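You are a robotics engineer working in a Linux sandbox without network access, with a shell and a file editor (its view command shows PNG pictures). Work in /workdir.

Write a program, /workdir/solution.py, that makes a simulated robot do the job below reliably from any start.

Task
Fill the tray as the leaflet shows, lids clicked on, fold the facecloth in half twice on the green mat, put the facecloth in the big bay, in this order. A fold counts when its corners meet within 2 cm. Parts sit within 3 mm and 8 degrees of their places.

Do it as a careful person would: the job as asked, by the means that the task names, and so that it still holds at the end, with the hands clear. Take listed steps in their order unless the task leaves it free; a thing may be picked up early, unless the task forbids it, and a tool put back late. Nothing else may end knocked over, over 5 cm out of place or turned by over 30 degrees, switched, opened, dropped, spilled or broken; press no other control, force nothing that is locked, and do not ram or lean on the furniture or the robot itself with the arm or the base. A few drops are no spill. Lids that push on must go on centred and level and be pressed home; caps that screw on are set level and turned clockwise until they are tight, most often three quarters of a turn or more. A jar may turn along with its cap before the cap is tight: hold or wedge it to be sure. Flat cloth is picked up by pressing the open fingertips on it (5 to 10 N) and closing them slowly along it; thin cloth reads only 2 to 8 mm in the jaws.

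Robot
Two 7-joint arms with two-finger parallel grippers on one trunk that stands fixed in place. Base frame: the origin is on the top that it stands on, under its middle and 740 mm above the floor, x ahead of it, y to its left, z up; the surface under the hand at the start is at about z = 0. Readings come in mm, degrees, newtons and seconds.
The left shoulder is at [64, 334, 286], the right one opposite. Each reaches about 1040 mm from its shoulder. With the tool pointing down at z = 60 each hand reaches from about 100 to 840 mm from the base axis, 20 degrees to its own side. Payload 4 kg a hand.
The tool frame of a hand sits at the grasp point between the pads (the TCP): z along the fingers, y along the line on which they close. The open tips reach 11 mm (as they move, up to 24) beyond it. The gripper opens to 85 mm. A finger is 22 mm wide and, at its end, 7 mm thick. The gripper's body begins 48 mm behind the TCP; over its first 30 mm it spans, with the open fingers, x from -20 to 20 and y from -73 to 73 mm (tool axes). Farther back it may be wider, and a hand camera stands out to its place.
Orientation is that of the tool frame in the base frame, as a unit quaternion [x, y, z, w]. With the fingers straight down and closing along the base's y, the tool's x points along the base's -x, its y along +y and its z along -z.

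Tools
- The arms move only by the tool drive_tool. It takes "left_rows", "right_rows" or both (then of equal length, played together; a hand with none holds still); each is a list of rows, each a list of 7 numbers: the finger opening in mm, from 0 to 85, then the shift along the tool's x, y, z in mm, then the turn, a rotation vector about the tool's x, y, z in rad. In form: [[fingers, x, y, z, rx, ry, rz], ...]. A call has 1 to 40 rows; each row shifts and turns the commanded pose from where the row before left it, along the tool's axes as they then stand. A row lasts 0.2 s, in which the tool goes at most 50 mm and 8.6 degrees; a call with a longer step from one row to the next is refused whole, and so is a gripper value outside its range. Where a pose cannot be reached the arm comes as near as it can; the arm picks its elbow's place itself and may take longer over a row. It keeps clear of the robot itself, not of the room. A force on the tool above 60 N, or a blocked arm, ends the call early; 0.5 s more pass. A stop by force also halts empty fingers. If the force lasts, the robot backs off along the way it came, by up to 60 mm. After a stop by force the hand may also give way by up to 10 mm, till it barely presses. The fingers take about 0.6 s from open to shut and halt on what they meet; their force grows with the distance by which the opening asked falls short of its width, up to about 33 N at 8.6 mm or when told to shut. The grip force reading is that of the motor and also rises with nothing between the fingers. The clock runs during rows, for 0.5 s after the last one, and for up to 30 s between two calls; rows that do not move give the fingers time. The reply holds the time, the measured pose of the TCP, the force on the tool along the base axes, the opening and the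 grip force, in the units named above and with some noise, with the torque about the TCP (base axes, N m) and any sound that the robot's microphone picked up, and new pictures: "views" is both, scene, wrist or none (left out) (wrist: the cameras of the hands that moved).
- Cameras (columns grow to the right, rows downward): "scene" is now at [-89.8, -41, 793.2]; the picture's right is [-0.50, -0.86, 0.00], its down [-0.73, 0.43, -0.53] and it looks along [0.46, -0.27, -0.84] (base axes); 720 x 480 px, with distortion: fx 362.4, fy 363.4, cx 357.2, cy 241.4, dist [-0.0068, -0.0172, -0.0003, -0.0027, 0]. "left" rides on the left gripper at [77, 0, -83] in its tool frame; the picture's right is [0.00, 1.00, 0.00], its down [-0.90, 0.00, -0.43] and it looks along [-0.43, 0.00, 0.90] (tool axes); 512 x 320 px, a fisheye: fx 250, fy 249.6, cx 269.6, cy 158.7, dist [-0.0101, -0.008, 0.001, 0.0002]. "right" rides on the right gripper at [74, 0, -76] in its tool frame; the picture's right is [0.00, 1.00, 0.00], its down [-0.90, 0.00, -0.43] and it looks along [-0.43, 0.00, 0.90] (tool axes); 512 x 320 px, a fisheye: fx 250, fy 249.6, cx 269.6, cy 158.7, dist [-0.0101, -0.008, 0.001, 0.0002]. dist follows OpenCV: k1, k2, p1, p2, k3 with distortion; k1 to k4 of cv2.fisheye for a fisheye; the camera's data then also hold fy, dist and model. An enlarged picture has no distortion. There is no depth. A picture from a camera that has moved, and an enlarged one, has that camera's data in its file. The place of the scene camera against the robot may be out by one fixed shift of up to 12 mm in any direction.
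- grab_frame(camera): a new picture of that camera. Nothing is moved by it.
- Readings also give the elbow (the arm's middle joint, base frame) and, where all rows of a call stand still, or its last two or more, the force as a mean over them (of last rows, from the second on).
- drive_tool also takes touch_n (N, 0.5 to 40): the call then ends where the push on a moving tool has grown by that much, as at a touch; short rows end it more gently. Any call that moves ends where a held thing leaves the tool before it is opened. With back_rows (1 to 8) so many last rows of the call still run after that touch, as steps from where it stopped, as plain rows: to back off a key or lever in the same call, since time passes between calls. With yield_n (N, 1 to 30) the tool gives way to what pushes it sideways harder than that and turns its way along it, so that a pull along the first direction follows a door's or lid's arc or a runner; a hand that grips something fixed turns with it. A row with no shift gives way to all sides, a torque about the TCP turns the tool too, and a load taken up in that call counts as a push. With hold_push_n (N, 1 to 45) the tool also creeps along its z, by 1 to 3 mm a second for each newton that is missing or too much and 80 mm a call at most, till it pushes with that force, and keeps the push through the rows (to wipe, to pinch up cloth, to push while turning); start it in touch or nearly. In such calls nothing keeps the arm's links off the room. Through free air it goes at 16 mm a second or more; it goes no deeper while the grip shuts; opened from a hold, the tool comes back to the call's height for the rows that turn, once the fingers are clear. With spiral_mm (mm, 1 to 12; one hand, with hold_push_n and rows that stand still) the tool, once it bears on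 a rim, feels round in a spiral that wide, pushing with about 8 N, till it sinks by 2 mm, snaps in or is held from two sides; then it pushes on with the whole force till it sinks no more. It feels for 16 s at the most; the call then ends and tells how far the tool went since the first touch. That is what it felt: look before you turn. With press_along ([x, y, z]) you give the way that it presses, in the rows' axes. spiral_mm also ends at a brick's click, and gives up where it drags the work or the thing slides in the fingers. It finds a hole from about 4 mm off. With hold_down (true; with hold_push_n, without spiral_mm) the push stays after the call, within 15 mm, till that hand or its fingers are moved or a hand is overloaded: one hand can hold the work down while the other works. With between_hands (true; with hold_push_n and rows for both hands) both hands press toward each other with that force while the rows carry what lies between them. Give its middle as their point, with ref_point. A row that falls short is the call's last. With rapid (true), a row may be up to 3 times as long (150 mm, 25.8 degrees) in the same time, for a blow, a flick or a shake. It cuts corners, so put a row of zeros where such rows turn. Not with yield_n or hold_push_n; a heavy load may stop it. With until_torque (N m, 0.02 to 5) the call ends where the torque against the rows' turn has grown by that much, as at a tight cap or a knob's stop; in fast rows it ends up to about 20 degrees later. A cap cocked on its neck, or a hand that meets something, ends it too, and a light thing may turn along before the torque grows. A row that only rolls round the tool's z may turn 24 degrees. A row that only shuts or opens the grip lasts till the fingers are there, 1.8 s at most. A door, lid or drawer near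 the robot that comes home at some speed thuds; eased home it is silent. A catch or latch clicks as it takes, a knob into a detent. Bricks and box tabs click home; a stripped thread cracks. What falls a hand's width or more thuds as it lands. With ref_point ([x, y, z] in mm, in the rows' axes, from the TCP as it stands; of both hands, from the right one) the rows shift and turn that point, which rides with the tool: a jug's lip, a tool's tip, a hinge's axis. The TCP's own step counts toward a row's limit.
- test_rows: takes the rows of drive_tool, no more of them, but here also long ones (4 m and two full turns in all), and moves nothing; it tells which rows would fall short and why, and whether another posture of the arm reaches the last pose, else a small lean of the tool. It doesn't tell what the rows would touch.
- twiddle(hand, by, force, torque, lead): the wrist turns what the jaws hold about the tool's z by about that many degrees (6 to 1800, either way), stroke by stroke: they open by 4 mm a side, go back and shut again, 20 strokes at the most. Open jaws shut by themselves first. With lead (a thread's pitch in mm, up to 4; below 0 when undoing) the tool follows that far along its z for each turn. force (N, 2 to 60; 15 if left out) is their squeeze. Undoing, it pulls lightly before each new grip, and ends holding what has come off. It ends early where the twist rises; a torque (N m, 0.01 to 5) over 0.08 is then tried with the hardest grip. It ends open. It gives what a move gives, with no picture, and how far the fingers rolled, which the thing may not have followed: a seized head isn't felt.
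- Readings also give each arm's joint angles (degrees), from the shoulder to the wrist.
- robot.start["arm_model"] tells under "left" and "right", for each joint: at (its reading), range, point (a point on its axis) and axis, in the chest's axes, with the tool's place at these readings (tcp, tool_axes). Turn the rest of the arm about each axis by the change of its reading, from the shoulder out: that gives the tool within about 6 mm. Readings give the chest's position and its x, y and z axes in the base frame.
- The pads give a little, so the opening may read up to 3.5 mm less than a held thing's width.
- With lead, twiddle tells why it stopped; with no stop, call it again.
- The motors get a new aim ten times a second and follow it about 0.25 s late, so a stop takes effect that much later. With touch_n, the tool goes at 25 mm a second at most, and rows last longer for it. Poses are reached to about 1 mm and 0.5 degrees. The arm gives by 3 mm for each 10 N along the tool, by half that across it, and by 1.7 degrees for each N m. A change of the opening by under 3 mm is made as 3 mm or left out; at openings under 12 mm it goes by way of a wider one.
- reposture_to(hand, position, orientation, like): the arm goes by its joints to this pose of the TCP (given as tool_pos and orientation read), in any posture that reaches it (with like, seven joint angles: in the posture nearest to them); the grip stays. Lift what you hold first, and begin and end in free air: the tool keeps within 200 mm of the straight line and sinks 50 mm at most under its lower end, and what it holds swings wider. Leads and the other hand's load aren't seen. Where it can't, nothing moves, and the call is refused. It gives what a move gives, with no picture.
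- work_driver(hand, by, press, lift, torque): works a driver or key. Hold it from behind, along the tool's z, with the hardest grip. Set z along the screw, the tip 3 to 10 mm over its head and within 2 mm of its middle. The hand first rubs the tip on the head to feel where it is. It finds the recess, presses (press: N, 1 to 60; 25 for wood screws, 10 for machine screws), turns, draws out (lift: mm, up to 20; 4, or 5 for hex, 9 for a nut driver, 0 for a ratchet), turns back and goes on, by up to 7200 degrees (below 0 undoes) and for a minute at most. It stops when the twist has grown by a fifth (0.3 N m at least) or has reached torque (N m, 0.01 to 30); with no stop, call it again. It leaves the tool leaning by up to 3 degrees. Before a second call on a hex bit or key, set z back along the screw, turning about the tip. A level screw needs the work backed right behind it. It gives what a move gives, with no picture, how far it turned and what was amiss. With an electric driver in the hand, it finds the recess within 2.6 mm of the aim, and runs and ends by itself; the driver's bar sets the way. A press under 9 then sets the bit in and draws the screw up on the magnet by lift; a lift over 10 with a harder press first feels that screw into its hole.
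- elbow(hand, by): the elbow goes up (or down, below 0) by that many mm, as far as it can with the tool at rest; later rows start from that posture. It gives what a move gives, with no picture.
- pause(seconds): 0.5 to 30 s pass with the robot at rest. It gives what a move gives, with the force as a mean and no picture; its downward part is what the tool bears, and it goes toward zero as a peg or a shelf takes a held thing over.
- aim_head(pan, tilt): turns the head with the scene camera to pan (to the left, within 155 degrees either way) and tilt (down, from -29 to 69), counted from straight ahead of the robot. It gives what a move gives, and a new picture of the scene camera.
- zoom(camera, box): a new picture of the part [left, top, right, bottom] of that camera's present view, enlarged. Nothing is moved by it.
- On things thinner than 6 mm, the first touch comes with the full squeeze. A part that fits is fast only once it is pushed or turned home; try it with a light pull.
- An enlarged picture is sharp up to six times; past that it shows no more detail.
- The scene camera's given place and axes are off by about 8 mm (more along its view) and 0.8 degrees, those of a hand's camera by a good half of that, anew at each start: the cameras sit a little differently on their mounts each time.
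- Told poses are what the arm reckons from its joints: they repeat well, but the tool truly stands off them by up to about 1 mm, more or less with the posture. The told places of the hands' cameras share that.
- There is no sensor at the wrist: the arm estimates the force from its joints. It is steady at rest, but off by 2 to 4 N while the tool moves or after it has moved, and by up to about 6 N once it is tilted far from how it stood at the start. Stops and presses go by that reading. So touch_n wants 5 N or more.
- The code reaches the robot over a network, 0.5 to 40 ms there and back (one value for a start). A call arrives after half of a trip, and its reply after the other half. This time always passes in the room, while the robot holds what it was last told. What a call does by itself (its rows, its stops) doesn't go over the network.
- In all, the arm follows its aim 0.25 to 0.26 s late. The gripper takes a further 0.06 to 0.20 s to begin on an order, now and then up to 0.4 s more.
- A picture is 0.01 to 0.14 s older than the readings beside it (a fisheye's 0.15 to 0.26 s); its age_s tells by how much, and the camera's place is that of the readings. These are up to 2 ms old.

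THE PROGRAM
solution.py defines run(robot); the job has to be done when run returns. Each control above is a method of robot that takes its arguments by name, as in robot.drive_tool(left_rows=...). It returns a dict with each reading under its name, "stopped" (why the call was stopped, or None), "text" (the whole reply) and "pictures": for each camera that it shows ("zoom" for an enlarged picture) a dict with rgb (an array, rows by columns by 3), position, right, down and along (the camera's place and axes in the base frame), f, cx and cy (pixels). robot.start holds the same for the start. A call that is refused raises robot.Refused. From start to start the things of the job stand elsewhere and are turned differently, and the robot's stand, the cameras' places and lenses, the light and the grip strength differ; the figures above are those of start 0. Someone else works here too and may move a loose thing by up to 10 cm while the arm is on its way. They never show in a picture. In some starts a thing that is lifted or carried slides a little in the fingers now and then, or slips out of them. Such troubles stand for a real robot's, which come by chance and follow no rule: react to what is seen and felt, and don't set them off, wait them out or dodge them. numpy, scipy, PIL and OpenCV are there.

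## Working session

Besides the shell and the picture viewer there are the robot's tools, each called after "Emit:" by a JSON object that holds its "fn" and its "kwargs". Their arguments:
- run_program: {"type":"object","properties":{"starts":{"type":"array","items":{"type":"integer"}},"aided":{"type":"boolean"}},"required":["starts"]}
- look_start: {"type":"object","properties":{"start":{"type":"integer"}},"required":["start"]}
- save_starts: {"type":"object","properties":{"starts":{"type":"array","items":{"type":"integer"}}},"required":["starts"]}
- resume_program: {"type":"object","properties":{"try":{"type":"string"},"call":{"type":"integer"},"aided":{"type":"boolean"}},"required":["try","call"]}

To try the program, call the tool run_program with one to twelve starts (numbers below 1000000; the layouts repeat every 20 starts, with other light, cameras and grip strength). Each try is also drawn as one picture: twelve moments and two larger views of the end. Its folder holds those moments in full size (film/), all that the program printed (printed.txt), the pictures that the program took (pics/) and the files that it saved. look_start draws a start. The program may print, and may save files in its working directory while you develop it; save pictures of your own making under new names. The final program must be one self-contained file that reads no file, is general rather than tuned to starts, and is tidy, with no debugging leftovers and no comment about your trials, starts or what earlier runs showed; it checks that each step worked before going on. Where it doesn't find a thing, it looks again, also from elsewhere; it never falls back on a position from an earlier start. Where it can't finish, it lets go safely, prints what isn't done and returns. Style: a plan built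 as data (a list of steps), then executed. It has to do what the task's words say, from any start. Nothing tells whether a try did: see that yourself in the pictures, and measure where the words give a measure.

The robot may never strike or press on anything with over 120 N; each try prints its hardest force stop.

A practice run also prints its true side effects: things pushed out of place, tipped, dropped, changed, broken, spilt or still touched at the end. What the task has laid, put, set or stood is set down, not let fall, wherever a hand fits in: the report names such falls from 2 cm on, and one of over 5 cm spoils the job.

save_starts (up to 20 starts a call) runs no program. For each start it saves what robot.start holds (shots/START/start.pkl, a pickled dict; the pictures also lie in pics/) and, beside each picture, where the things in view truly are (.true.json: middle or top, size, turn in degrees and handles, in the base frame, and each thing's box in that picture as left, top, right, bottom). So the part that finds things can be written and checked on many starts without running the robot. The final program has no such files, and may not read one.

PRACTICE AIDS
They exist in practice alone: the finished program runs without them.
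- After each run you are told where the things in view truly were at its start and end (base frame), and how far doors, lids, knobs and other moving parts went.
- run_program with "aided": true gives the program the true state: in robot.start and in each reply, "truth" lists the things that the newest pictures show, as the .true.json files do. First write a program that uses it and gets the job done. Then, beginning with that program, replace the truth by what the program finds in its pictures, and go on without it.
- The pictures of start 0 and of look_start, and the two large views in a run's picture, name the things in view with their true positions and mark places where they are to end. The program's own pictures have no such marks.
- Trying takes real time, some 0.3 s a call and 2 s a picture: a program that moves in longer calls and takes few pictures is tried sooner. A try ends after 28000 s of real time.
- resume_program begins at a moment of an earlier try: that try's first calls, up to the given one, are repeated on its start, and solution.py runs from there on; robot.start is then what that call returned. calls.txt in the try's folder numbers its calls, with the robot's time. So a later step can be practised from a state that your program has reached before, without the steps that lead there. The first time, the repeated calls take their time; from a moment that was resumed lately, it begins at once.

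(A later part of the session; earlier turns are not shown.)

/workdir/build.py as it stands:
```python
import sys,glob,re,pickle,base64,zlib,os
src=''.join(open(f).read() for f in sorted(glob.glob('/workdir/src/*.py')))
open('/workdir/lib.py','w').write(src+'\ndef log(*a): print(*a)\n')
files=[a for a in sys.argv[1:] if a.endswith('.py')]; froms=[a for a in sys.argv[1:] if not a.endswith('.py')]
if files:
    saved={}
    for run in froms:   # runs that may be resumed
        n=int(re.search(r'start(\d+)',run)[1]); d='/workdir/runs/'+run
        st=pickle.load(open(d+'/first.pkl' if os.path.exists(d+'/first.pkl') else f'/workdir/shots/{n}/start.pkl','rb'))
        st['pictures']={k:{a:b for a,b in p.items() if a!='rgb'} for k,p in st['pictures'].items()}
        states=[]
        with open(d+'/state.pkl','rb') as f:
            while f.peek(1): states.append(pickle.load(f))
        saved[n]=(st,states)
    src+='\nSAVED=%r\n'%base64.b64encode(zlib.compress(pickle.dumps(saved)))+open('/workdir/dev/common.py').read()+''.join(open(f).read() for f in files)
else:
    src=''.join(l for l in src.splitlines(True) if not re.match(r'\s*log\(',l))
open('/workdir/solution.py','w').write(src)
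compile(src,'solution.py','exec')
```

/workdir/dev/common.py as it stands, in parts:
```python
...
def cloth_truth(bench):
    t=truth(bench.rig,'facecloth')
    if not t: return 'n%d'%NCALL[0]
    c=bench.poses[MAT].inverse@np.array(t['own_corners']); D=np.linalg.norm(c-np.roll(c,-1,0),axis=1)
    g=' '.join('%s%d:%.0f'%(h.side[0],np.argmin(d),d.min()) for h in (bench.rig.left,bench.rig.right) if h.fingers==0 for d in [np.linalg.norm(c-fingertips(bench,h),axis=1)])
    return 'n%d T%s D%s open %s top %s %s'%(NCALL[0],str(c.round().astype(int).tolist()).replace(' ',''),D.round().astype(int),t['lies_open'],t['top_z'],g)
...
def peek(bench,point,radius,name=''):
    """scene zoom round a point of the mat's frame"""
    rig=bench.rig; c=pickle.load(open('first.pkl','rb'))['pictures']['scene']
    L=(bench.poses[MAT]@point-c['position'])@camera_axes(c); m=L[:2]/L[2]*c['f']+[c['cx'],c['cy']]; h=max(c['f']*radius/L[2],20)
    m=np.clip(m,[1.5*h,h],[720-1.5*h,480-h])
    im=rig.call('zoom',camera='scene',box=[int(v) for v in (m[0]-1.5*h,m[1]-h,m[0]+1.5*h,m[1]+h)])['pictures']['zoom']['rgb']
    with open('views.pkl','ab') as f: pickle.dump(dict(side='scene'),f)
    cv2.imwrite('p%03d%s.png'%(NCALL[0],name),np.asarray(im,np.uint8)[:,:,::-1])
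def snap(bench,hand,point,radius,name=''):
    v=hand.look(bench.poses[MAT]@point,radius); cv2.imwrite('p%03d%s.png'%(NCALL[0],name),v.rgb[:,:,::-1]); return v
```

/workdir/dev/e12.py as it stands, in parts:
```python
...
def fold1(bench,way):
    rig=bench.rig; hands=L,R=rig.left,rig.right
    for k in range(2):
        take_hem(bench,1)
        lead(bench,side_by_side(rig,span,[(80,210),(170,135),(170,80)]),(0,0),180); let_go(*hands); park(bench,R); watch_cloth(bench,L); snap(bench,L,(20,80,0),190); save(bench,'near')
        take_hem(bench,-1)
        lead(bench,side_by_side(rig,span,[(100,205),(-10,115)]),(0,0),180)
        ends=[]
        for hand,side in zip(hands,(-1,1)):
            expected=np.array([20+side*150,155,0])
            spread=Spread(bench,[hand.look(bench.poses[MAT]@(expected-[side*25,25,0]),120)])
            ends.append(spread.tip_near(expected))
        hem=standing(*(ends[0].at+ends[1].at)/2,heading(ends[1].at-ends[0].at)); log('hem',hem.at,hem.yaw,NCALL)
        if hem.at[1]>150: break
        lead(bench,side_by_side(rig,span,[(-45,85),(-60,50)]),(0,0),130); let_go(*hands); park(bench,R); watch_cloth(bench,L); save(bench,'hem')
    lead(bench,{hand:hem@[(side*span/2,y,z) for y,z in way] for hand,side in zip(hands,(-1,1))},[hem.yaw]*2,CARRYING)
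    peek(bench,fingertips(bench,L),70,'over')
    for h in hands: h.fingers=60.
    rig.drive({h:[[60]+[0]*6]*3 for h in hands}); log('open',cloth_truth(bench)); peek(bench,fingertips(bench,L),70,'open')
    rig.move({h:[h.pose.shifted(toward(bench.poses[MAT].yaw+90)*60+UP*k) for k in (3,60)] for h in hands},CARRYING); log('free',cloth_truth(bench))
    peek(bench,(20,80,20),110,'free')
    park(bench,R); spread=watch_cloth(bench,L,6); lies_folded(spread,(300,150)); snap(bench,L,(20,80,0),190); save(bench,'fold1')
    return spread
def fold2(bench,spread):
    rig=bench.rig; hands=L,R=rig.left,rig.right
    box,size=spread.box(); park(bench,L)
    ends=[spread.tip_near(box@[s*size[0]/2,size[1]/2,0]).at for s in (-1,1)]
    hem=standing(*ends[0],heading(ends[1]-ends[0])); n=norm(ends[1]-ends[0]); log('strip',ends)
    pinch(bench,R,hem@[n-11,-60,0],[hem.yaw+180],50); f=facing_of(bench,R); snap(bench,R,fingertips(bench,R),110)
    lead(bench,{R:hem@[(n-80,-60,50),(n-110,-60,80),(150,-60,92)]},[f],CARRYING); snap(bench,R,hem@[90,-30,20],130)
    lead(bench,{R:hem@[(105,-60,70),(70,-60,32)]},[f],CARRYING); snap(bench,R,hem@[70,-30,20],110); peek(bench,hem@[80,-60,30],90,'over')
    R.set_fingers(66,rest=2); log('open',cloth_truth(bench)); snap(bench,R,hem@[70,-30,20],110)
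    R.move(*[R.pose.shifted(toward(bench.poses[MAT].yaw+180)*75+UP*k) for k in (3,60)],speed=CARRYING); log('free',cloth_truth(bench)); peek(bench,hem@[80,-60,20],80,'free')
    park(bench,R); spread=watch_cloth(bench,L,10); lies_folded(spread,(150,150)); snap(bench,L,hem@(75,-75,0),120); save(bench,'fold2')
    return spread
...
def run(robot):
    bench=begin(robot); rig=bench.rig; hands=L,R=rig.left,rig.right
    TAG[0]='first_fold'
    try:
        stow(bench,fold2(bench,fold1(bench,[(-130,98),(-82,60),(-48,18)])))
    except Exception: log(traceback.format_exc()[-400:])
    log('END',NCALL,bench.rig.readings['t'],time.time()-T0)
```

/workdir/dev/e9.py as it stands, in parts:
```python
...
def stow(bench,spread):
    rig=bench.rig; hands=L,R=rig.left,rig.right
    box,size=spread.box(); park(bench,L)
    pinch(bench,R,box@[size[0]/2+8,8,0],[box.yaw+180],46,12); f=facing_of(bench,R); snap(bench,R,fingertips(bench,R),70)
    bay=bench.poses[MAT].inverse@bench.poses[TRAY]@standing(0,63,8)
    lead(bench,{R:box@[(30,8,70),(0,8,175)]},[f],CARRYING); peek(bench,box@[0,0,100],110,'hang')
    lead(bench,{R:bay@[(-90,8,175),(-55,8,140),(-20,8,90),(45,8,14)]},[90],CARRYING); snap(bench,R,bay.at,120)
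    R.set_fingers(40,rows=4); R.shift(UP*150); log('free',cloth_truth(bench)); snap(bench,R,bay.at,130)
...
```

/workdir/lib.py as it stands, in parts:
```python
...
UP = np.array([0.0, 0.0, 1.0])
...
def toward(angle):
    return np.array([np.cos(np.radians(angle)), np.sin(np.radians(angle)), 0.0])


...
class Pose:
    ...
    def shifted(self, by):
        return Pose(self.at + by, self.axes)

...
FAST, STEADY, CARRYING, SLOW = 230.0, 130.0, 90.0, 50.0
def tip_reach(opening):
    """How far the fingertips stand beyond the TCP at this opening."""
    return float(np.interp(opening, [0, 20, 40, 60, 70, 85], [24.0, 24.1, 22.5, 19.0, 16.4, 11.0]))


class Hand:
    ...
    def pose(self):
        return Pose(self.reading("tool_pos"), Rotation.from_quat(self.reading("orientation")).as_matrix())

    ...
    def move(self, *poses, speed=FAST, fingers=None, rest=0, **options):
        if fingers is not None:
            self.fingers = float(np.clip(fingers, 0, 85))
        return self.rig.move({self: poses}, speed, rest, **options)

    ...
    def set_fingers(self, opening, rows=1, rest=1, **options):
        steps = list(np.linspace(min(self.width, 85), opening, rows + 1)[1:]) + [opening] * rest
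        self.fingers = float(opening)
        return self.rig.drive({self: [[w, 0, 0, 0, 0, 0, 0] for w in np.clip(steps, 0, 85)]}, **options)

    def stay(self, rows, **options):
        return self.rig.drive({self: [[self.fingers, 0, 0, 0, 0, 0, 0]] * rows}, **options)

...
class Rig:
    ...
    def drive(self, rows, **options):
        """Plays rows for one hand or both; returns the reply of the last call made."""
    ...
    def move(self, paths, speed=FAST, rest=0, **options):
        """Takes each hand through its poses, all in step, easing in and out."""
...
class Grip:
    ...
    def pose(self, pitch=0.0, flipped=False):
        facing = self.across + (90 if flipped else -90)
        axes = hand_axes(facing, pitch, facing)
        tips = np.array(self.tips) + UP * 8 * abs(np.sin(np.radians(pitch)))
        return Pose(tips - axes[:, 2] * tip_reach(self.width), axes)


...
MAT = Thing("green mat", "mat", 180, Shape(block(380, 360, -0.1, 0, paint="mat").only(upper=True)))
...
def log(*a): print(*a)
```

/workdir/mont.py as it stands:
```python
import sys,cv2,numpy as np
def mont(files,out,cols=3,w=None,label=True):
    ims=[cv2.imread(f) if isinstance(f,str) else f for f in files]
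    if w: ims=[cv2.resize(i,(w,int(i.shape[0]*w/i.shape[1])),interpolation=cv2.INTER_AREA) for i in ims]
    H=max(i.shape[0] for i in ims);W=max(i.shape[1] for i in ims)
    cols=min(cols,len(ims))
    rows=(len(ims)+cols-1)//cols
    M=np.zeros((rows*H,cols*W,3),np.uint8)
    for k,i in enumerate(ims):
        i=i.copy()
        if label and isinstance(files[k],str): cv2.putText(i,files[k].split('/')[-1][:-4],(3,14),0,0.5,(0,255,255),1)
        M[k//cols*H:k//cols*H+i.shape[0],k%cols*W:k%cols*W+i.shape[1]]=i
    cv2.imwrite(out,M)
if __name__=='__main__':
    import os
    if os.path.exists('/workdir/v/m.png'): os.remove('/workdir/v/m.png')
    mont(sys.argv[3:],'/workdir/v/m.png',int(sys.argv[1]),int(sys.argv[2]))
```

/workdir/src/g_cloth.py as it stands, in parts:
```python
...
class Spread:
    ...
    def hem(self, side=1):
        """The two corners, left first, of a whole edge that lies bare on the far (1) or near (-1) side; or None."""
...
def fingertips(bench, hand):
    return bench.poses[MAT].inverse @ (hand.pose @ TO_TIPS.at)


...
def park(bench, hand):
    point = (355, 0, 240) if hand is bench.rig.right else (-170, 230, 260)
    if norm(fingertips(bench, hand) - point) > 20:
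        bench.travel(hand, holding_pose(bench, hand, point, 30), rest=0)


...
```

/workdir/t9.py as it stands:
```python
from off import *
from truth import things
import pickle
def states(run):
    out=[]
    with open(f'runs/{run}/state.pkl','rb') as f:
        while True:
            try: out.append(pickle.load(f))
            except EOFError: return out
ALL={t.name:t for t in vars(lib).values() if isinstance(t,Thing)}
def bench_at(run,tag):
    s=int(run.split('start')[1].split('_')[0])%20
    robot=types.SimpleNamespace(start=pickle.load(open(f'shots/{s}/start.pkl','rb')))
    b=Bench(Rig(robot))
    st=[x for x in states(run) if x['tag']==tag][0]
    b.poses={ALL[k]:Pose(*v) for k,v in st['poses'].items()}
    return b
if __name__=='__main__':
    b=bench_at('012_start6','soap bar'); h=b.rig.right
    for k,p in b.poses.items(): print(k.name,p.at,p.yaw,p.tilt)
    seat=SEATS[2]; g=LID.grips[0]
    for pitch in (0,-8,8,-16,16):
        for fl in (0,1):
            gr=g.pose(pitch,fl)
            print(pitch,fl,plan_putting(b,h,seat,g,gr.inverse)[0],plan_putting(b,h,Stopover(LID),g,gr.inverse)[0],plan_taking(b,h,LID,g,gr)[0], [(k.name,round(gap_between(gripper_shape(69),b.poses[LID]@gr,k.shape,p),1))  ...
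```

View /workdir/v/m.png

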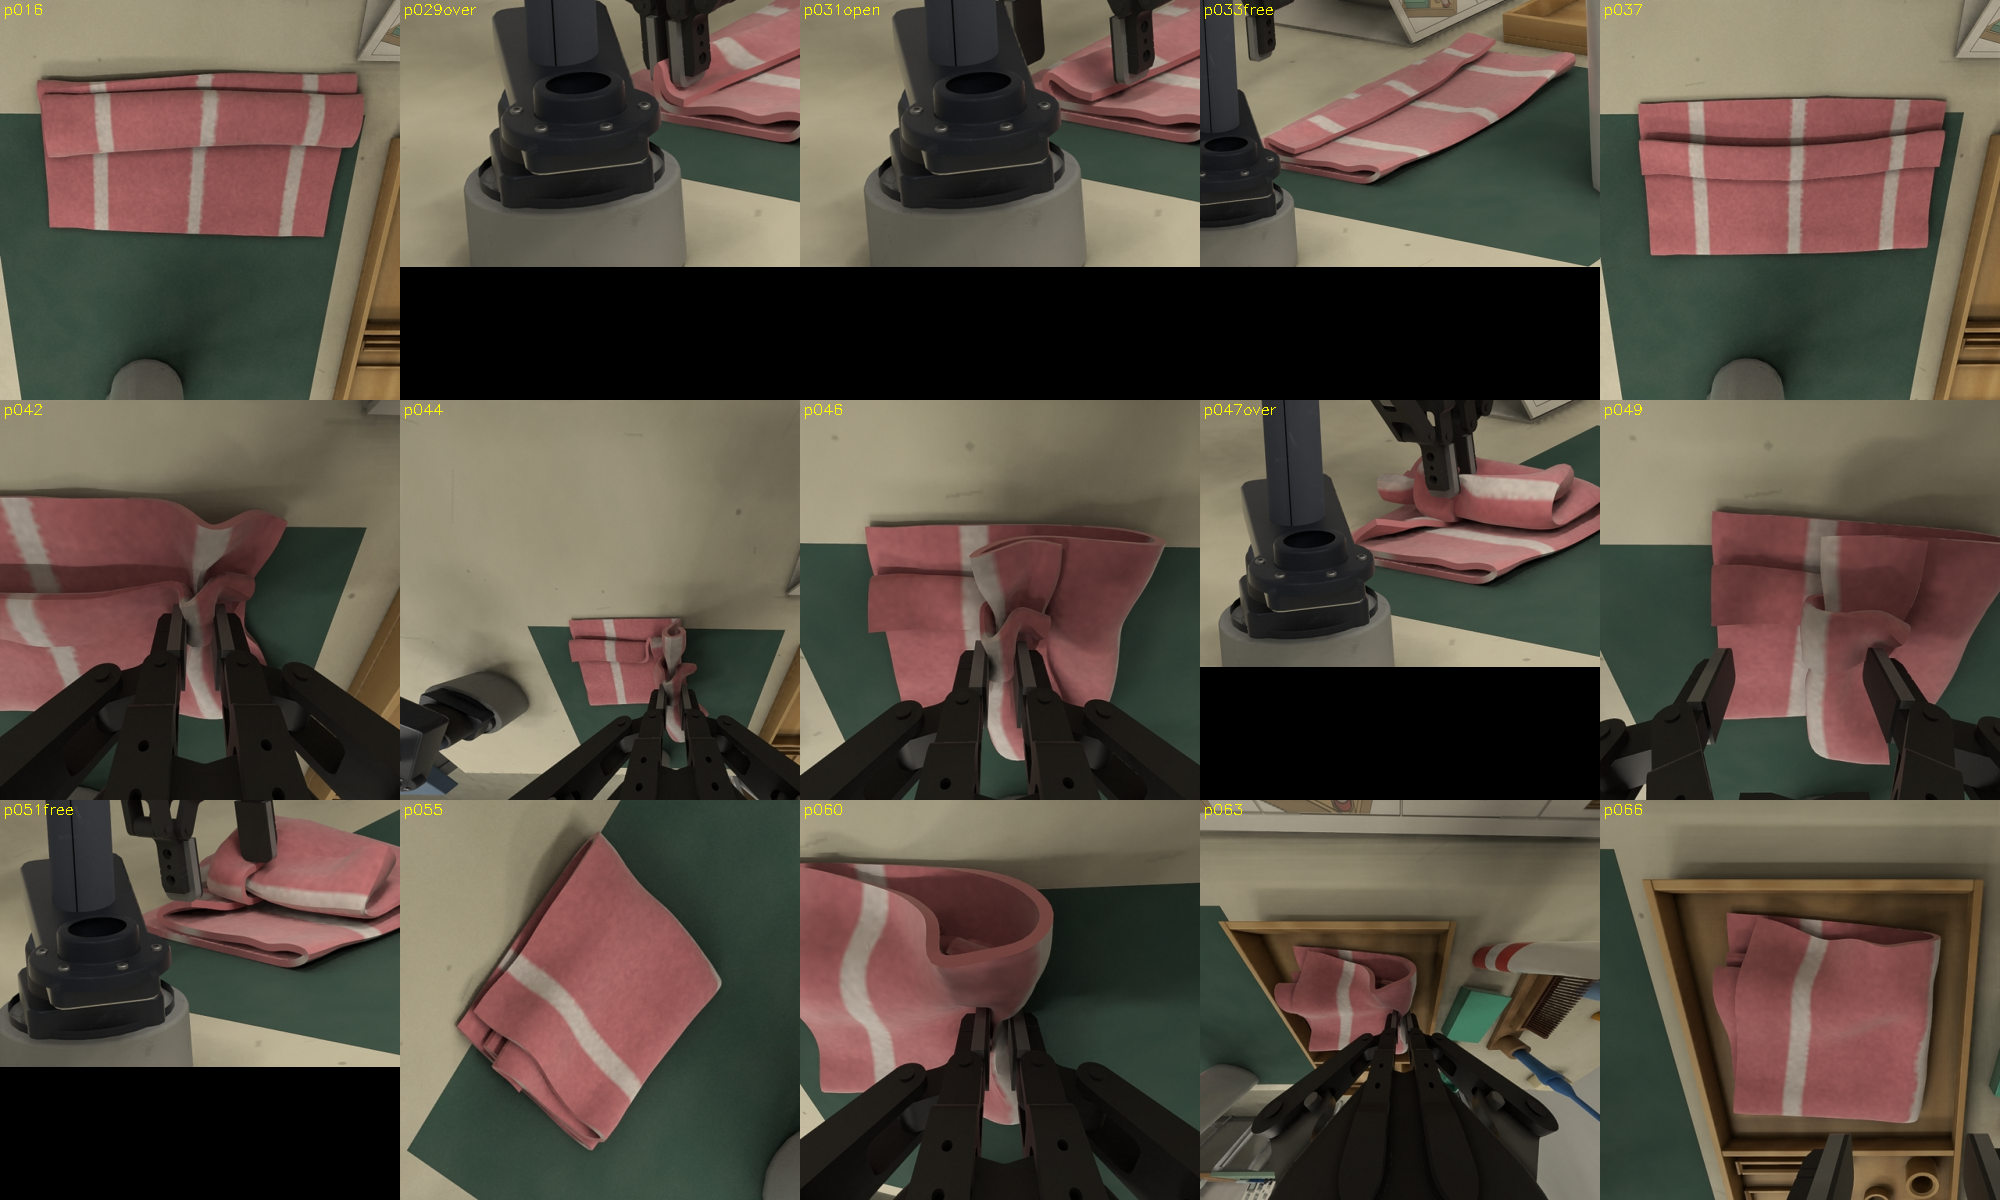

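```bash
cd /workdir
python3 - <<'E'
s=open('src/g_cloth.py').read()
s=s.replace("(-170, 230, 260)","(-250, 275, 260)")
open('src/g_cloth.py','w').write(s)
s=open('dev/e12.py').read()
s=s.replace('''    for h in hands: h.fingers=60.
    rig.drive({h:[[60]+[0]*6]*3 for h in hands}); log('open',cloth_truth(bench)); peek(bench,fingertips(bench,L),70,'open')
    rig.move({h:[h.pose.shifted(toward(bench.poses[MAT].yaw+90)*60+UP*k) for k in (3,60)] for h in hands},CARRYING); log('free',cloth_truth(bench))
''','''    uncurl(bench,hands,90,56)
''').replace("peek(bench,fingertips(bench,L),70,'over')","snap(bench,R,fingertips(bench,R),70)")
s=s.replace('''    R.set_fingers(66,rest=2); log('open',cloth_truth(bench)); snap(bench,R,hem@[70,-30,20],110)
    R.move(*[R.pose.shifted(toward(bench.poses[MAT].yaw+180)*75+UP*k) for k in (3,60)],speed=CARRYING); log('free',cloth_truth(bench)); peek''','''    uncurl(bench,[R],180,60); peek''')
s=s.replace("[(105,-60,70),(70,-60,32)]","[(110,-60,76),(80,-60,46)]").replace("[(-130,98),(-82,60),(-48,18)]","[(-130,98),(-88,64),(-60,31)]")
s='''def uncurl(bench,hands,way,opening):
    rig=bench.rig; ahead=toward(bench.poses[MAT].yaw+way); R=rig.right
    rows={}
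    for h in hands:
        ws=np.linspace(h.width,opening,9)
        rows[h]=[[b,*((-ahead*(b-a)/2-UP*(tip_reach(a)-tip_reach(b)))@h.pose.axes),0,0,0] for a,b in itertools.pairwise(ws)]; h.fingers=float(opening)
    rig.drive(rows); log('open',cloth_truth(bench)); snap(bench,R,fingertips(bench,R),80)
    for k in range(2): R.stay(3); log('wait',cloth_truth(bench))
    peek(bench,fingertips(bench,hands[0]),70,'open')
    rig.move({h:[h.pose.shifted(ahead*70+UP*k) for k in (0,60)] for h in hands},SLOW); log('free',cloth_truth(bench))
'''+s
open('dev/e12.py','w').write(s)
E
python3 build.py dev/e12.py 017_start2; grep -A8 "^hem" runs/022_start2/log.txt | cut -c1-200
```

```text
hem [13.4 174.9 0.] 1.63 [31]
  touch 2.2 2.2
  pinch left [-96.8 1.2] way 92 face 1 lean 0 z 3.3 w 4.0 n34 T[[-131,29,9],[158,-13,9],[161,173,4],[-135,164,3]] D[292 186 296 135] open 0.75 top 18.0 l0:36
  touch 3.41 4.4
  pinch right [133.1 7.8] way 92 face 1 lean 12 z 5.2 w 4.4 n37 T[[-131,28,9],[159,22,10],[165,163,4],[-131,171,3]] D[290 141 296 143] open 0.68 top 20.0 l0:36 r1:38
  led (4.0, 1) (4.4, 1) n39 T[[-135,200,10],[162,192,8],[174,199,31],[-120,210,10]] D[297 27 295 17] open 0.11 top 157.0 l3:137 r2:119
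  led (4.0, 1) (4.4, 1) n41 T[[-138,138,3],[160,144,5],[172,131,9],[-122,148,7]] D[298 18 295 19] open 0.48 top 27.0 l0:131 r2:122
free n44 T[[-138,138,3],[160,146,5],[172,134,9],[-122,148,7]] D[298 18 295 19] open 0.5 top 36.0 
  see area 0.50 (-131,10|0.8) (-136,144|0.4) (173,134|0.2) (166,0|0.9) n48 T[[-138,138,3],[160,146,5],[172,134,9],[-122,148,7]] D[298 18 295 19] open 0.5 top 36.0 
```

Emit:
{"fn": "resume_program", "kwargs": {"try": "017_start2", "call": 73, "aided": true}}

```text
start 2: the program ran to its end; ended at 333 s after 72 calls; force stops 0; side effects: none; picture: runs/027_start2/film.png
truly, at the start (base frame, mm): soap case middle [435.0, -702.0, 10.0], turned -146.0 degrees; soap bar middle [595.0, -874.0, 12.0], turned -51.0 degrees; pocket comb middle [631.0, -599.0, 25.0], turned 48.0 degrees; toothbrush middle [572.0, -666.0, 68.0], turned -42.0 degrees; toothpaste tube middle [609.0, -502.0, 45.0], turned -21.0 degrees; balm stick middle [707.0, -724.0, 26.0], turned 53.0 degrees; soap case lid middle [552.0, -564.0, 11.0], turned -145.0 degrees; toothbrush cap middle [698.0, -651.0, 32.0], turned 70.0 degrees; balm cap middle [490.0, -610.0, 11.0], turned 170.0 degrees; facecloth middle [112.0, -214.0, 21.0], its own corners [[109.0, -142.0, 18.0], [152.0, -211.0, 2.0], [170.0, -147.0, 3.0], [-18.0, -282.0, 5.0]], 24% lying open; green mat top [173.0, -251.0, 0.0], turned -45.0 degrees; big bay top [444.0, -440.0, 8.0], turned -45.0 degrees; tray middle [400.0, -484.0, 17.0], turned -45.0 degrees; wash set leaflet middle [668.0, -296.0, 133.0], turned -46.0 degrees; brush holder middle [613.0, -619.0, 15.0], turned -42.0 degrees
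truly, at the end (base frame, mm): soap case middle [435.0, -702.0, 10.0], turned -146.0 degrees; soap bar middle [595.0, -874.0, 12.0], turned -51.0 degrees; pocket comb middle [631.0, -599.0, 25.0], turned 48.0 degrees; toothbrush middle [572.0, -666.0, 68.0], turned -42.0 degrees; toothpaste tube middle [609.0, -502.0, 45.0], turned -21.0 degrees; balm stick middle [707.0, -724.0, 26.0], turned 53.0 degrees; soap case lid middle [552.0, -564.0, 11.0], turned -145.0 degrees; toothbrush cap middle [698.0, -651.0, 32.0], turned 70.0 degrees; balm cap middle [490.0, -610.0, 11.0], turned 170.0 degrees; facecloth middle [440.0, -444.0, 23.0], its own corners [[398.0, -379.0, 21.0], [389.0, -383.0, 24.0], [441.0, -357.0, 17.0], [437.0, -338.0, 11.0]], 26% lying open; green mat top [173.0, -251.0, 0.0], turned -45.0 degrees; big bay top [444.0, -440.0, 8.0], turned -45.0 degrees; tray middle [400.0, -484.0, 17.0], turned -45.0 degrees; brush holder middle [613.0, -619.0, 15.0], turned -42.0 degrees; wash set leaflet middle [668.0, -296.0, 133.0], turned -46.0 degrees
```

```bash
cd /workdir && cut -c1-200 runs/027_start2/log.txt | tail -n +6; python3 mont.py 5 400 runs/027_start2/p0*.png
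```

```text
  pinch right [142.1 110.6] way -96 face -6 lean 12 z 6.2 w 6.8 n7 T[[-113,-46,9],[125,-137,10],[140,70,10],[-129,67,8]] D[254 207 269 114] open 0.63 top 48.0 l3:9 r2:4
span 260.84
  led (9.7, 1) (6.8, 2) n8 T[[-130,-39,57],[162,-45,52],[151,-11,266],[-119,-10,262]] D[292 217 270 207] open 0.16 top 276.0 l3:8 r2:4
  led (9.7, 0) (6.8, 1) n9 T[[-131,68,4],[167,60,3],[151,171,86],[-118,171,81]] D[298 140 269 129] open 0.47 top 93.0 l3:8 r2:5
  see area 0.48 (-131,70|1.0) (-129,205|0.9) (158,212|0.1) (177,201|0.2) (184,168|0.0) (168,62|1.0) n15 T[[-131,68,4],[167,60,3],[170,167,15],[-123,166,15]] D[298 108 293 99] open 0.51 top 35.0 
corners [array([-130.8, 69.6, 0.]), array([168.8, 62. , 0.])] n17 T[[-131,68,4],[167,60,3],[170,167,15],[-123,166,15]] D[298 108 293 99] open 0.51 top 35.0 
  touch 1.6 3.8
  pinch left [-114.8 80.6] way 90 face -0 lean 0 z 4.7 w 5.3 n20 T[[-130,106,2],[161,59,3],[169,165,15],[-122,165,15]] D[295 108 291 61] open 0.46 top 36.0 l0:23
  touch 2.52 4.3
  pinch right [152.8 73.] way 90 face -0 lean 8 z 4.3 w 4.4 n23 T[[-129,106,2],[160,97,1],[170,163,15],[-123,166,15]] D[290 68 293 62] open 0.4 top 35.0 l0:23 r1:19
span 266.84
  led (4.0, 1) (4.0, 3) n24 T[[-130,196,247],[165,194,246],[167,207,11],[-127,201,13]] D[295 235 294 234] open 0.14 top 275.0 l0:24 r1:20
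  led (4.0, 1) (4.0, 0) n25 T[[-129,-16,98],[163,-17,100],[166,191,4],[-130,190,3]] D[293 229 296 227] open 0.75 top 128.0 l0:23 r1:19
hem [17.6 192.5 0.] 1.15 [27]
  led (4.0, 0) (4.0, 0) n28 T[[-131,123,17],[163,126,19],[166,191,4],[-130,189,3]] D[293 66 296 68] open 0.5 top 44.0 l0:23 r1:18
open n30 T[[-128,110,16],[163,111,17],[166,191,4],[-130,189,3]] D[291 81 296 80] open 0.51 top 37.0 
wait n32 T[[-128,110,16],[163,111,17],[166,191,4],[-130,189,3]] D[291 81 296 80] open 0.51 top 37.0 
wait n33 T[[-128,110,16],[163,111,17],[166,191,4],[-130,189,3]] D[291 81 296 80] open 0.51 top 37.0 
free n35 T[[-132,114,17],[163,111,17],[166,191,4],[-130,189,3]] D[294 81 296 77] open 0.51 top 28.0 
  see area 0.49 (-134,46|1.0) (-130,189|0.8) (164,197|0.7) (174,48|0.9) n39 T[[-132,114,17],[163,111,17],[166,191,4],[-130,189,3]] D[294 81 296 77] open 0.51 top 28.0 
  box [19.6 118.6 0.] 0.86 [309.3 150.2] 0.95
strip [array([-129.6, 189.1, 0.]), array([164.5, 197.3, 0.])]
  touch 7.56 5.3
  pinch right [155.1 137.] way 182 face 92 lean 4 z 9.2 w 11.2 n44 T[[-125,115,17],[128,114,16],[146,184,3],[-124,189,3]] D[252 73 269 76] open 0.45 top 26.0 r1:30
  led (10.8, 2) n46 T[[-129,130,19],[41,109,86],[44,189,63],[-124,189,3]] D[184 83 178 61] open 0.3 top 106.0 r1:31
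  led (10.8, 0) n48 T[[-132,136,21],[-28,108,45],[-21,189,26],[-125,189,3]] D[110 83 106 56] open 0.27 top 61.0 r1:31
open n51 T[[-131,135,21],[-11,99,62],[-17,189,25],[-125,189,3]] D[132 97 110 57] open 0.27 top 67.0 
wait n53 T[[-131,135,21],[-11,99,62],[-17,189,25],[-125,189,3]] D[132 97 110 57] open 0.26 top 67.0 
wait n54 T[[-131,135,21],[-11,99,62],[-17,189,25],[-125,189,3]] D[132 97 110 57] open 0.26 top 67.0 
free n56 T[[-132,136,15],[-137,125,13],[-26,183,16],[-125,189,3]] D[13 126 101 55] open 0.27 top 55.0 
  see area 0.24 (-124,48|0.9) (-138,131|0.0) (-119,190|0.4) (16,193|0.5) (22,47|0.9) n60 T[[-132,136,15],[-137,125,13],[-26,183,16],[-125,189,3]] D[13 126 101 55] open 0.27 top 56.0 
  box [-57.5 119.5 0.] 0.0 [161. 149.] 0.9
  touch 10.78 4.3
  pinch right [31. 119.5] way 180 face 90 lean 13 z 15.0 w 12.8 n65 T[[-133,135,15],[-138,124,13],[-28,186,15],[-127,188,3]] D[12 127 100 55] open 0.24 top 56.0 r2:67
  led (12.3, 3) n67 T[[146,63,12],[143,50,11],[160,102,12],[146,119,3]] D[13 55 25 57] open 0.23 top 73.0 r2:120
  led (12.3, 2) n68 T[[252,67,25],[248,58,27],[265,110,24],[247,124,11]] D[10 55 26 58] open 0.24 top 61.0 r2:127
free n71 T[[249,67,21],[245,58,24],[264,113,17],[247,124,11]] D[10 59 20 57] open 0.26 top 52.0 
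END [72] 333.0 744.92
```

View /workdir/v/m.png

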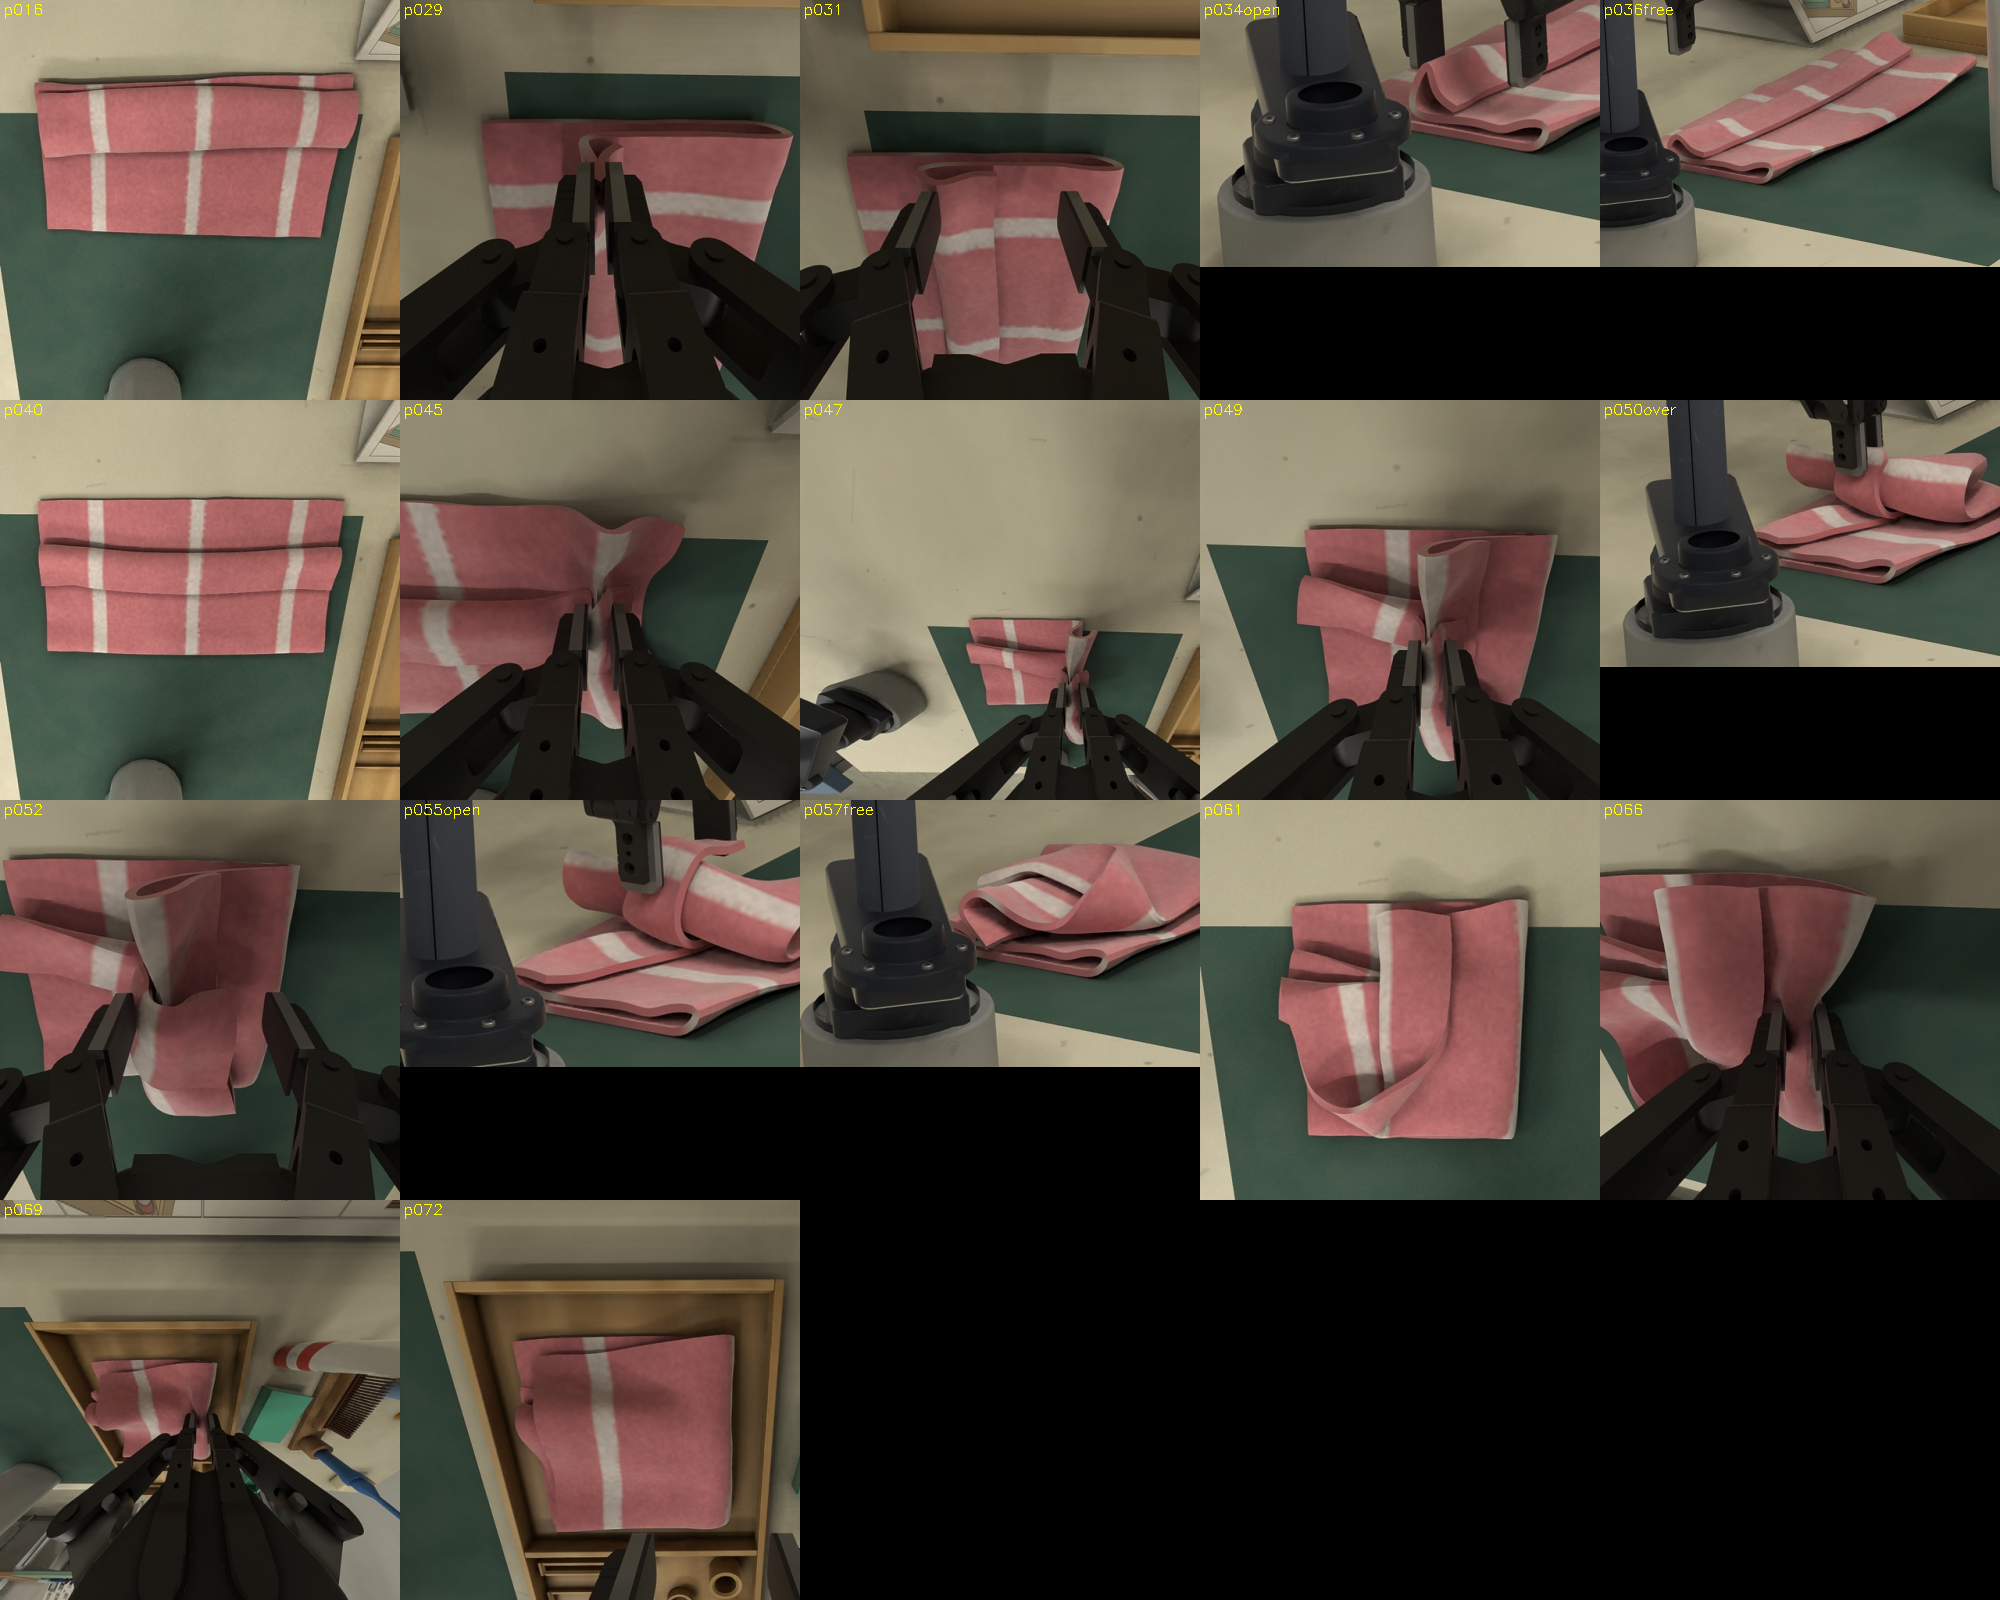

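```bash
cd /workdir; ls runs | grep ^016; for r in runs/016*; do echo $r; cut -c1-190 $r/log.txt | grep -v "^  led" | head -30; done | head -80
```

```text
016_start18
runs/016_start18
RESUMED find_mat 66.1 171.5 /workdir/runs/016_start18
TRIAL left [-130.3 118.2 0.] 0.97 way -81 50 8 14 7 lean 0 n5 T[[-129,116,6],[-65,-7,8],[117,0,39],[156,81,4]] D[139 185 97 287] open 0.56 top 45.0 
    32.8 [-109.8 86.9 2.2] [-0.8 0.1 7.1]
    16.5 [-109.6 86.5 2.9] [0.2 -0.5 6.7]
    4.0 [-109.7 87.5 2.8] [1.1 -0.2 7.1]
   lifted 4.0 n17 T[[-124,93,56],[-70,19,15],[109,4,38],[146,85,5]] D[101 181 95 276] open 0.48 top 82.0 l0:20
   after n21 T[[-131,129,3],[-74,16,8],[106,4,38],[148,83,4]] D[127 182 96 284] open 0.54 top 46.0 200.5 1183.28
TRIAL left [-132.4 129.7 0.] 0.69 way -92 45 -3 14 7 lean 0 n23 T[[-131,129,3],[-74,16,8],[106,4,38],[148,83,4]] D[127 182 96 284] open 0.54 top 46.0 
    30.0 [-118.1 109.2 2.] [-1.3 -0.9 6.2]
    15.2 [-118.1 109.1 2.7] [-0.8 -2. 7.5]
    7.2 [-118.2 109.4 3.1] [-2.1 -1.1 7.5]
   lifted 6.8 n35 T[[-129,114,73],[-80,39,13],[95,9,39],[136,90,6]] D[108 180 96 275] open 0.47 top 83.0 l0:11
   after n39 T[[-124,120,43],[-80,40,8],[95,10,38],[138,88,4]] D[98 180 96 267] open 0.49 top 46.0 222.9 1346.07
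TRIAL left [-130.6 134.2 0.] 0.0 way -7 45 15 0 7 lean 0 n41 T[[-119,166,11],[-80,40,8],[95,10,38],[139,89,4]] D[132 180 97 269] open 0.51 top 46.0 
    29.5 [-92. 128.7 2.5] [0.8 1.6 7.8]
    14.5 [-91.8 128.2 3.2] [0.5 -1.4 6.3]
    4.5 [-91.6 128.3 3.] [1.2 -0.1 7.4]
   lifted 4.5 n53 T[[-111,165,65],[-87,50,38],[83,16,38],[135,90,4]] D[120 173 96 264] open 0.48 top 83.0 l0:41
   after n57 T[[-130,171,12],[-93,52,8],[83,16,38],[136,89,4]] D[124 182 96 278] open 0.53 top 45.0 247.2 1516.01
END 1516.01
```

```bash
cd /workdir && cat cl.py t15.py; ls runs | grep ^017; python3 cl.py 017_start2 | head -40 | cut -c1-170
```

```text
"""very compact cloth log"""
import sys,re
for run in sys.argv[1:]:
    L=open(f'/workdir/runs/{run}/log.txt').read().split('\n'); out=[]
    i=max([k for k,l in enumerate(L) if l.startswith(('find_mat','RESUMED'))]+[0])
    for l in L[i+1:]:
        l=l.strip(); n=re.search(r' n(\d+)',l); g=' '.join(re.findall(r'\b[lr]\d:\d+',l)); o=re.search(r'open 0?([\d.]+)',l)
        if l.startswith('see'): out.append(f"\n see{n[1]} {o and o[1]}")
        elif l.startswith('pinch'): out.append('P%s w%s %s'%(l.split()[1][0].upper(),re.search(r' w ([\d.]+)',l)[1],''.join(re.findall(r'\b%s(\d:\d+)'%l.split()[1][0],l))))
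        elif l.startswith('led'):
            w=re.findall(r'\(([\d.]+), (\d+)\)',l); out.append('>'+''.join('LOST' if float(a)<1.3 else 'short'+b if int(b)>6 else '' for a,b in w))
        elif l.startswith('lay'): out.append('lay%.0f'%float(l.split()[1]))
        elif l.startswith('STOP'): out.append('' if 'left the tool' in l else l[:60])
        elif l.startswith('#'): out.append('' if 'left the tool' in l or 'so far' in l or 'stopped in' in l else 'guard' if 'other arm' in l else re.sub('hand out of reach, approached as far as the arm can :','',l)[:90])
        elif l.startswith(('half','over','hung')): out.append(l.split()[0])
        elif l.startswith(('box','first','second','stow','END')) or 'Error' in l or 'Failed' in l: out.append(l[:70])
    print('==',run,re.sub(r'\n see(\d+ \S+ [^\n]*)\n see',r'\n see\1 | see',' '.join(o for o in out if o)))
from t9 import *
def ortho(b,v,s=None,level=3,box=(-260,260,-130,260),truth=True):
    a=np.stack(np.meshgrid(np.arange(box[0],box[1]),np.arange(box[3],box[2],-1)),-1).astype(float)
    im=sample(v.rgb,v.project(b.poses[MAT]@np.insert(a,2,level,-1)))[:,:,::-1].copy()
    px=lambda p:np.int32(np.stack([p[...,0]-box[0],box[3]-p[...,1]],-1))
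    if s:
        for p in px(s.outline[::4]): cv2.circle(im,p.tolist(),0,(255,255,0))
        for t in s.tips: cv2.line(im,px(t.at).tolist(),px(t.at-t.inward*15).tolist(),(0,255,255)); cv2.putText(im,'%.1f'%t.squareness,px(t.at-t.inward*25).tolist(),0,.45,(0,255,255))
    for t in (v.truth or []) if truth else []:
        if t['name']=='facecloth':
            for c in b.poses[MAT].inverse@np.array(t['own_corners']): cv2.circle(im,px(c).tolist(),5,(255,0,0),1)
    cv2.putText(im,str(v.n),(3,15),0,.5,(0,0,255),2)
    return im
def cbench(run):
    b=bench_at(run,'find_leaflet'); b.poses[MAT]=standing(173,-251,0,-45); return b
if __name__=='__main__':
    ims=[]
    for arg in sys.argv[2:]:
        run,*ns=arg.split(':'); b=cbench(run)
        for v in load(run):
            if (str(v.n) in ns[0].split(',')) if ns else v.tag in('first_fold','second_fold','stow_cloth'): ims.append(ortho(b,v,Spread(b,[v])))
    mont(ims,'v/m.png',int(sys.argv[1]),min(520,1560//int(sys.argv[1])))
017_start0
017_start1
017_start12
017_start15
017_start17
017_start18
017_start2
017_start3
017_start4
017_start5
017_start7
017_start9
== 017_start2 
 see27 .24 PL w9.7 2:24 > >  | see34 .19 
 see36 .19  | see38 .19 
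 see43 .21 PL w3.3 3:36 > >  | see50 .67 PR w9.2 1:22 lay279 > > 
 see59 .4 PL w4.0 0:17 lay173 > >  | see68 .66 
 see73 .7 PL w7.7 3:11 PR w7.3 2:11 > > half half > over  | see91 .48 box [18.1 91.8 0.] 2.48 [306.1 144.6] 0.94 first_fold 91 237.4 792.44 PL w8.4 3:34 > half > over 
 see102 .34 box [45.9 107. 0.] -7.91 [268.2 152.6] 0.71 second_fold 102 260.0 897.15 PR w0.0 3:27 raise StepFailed("the folded facecloth was not caught") <run_path>.StepF
```

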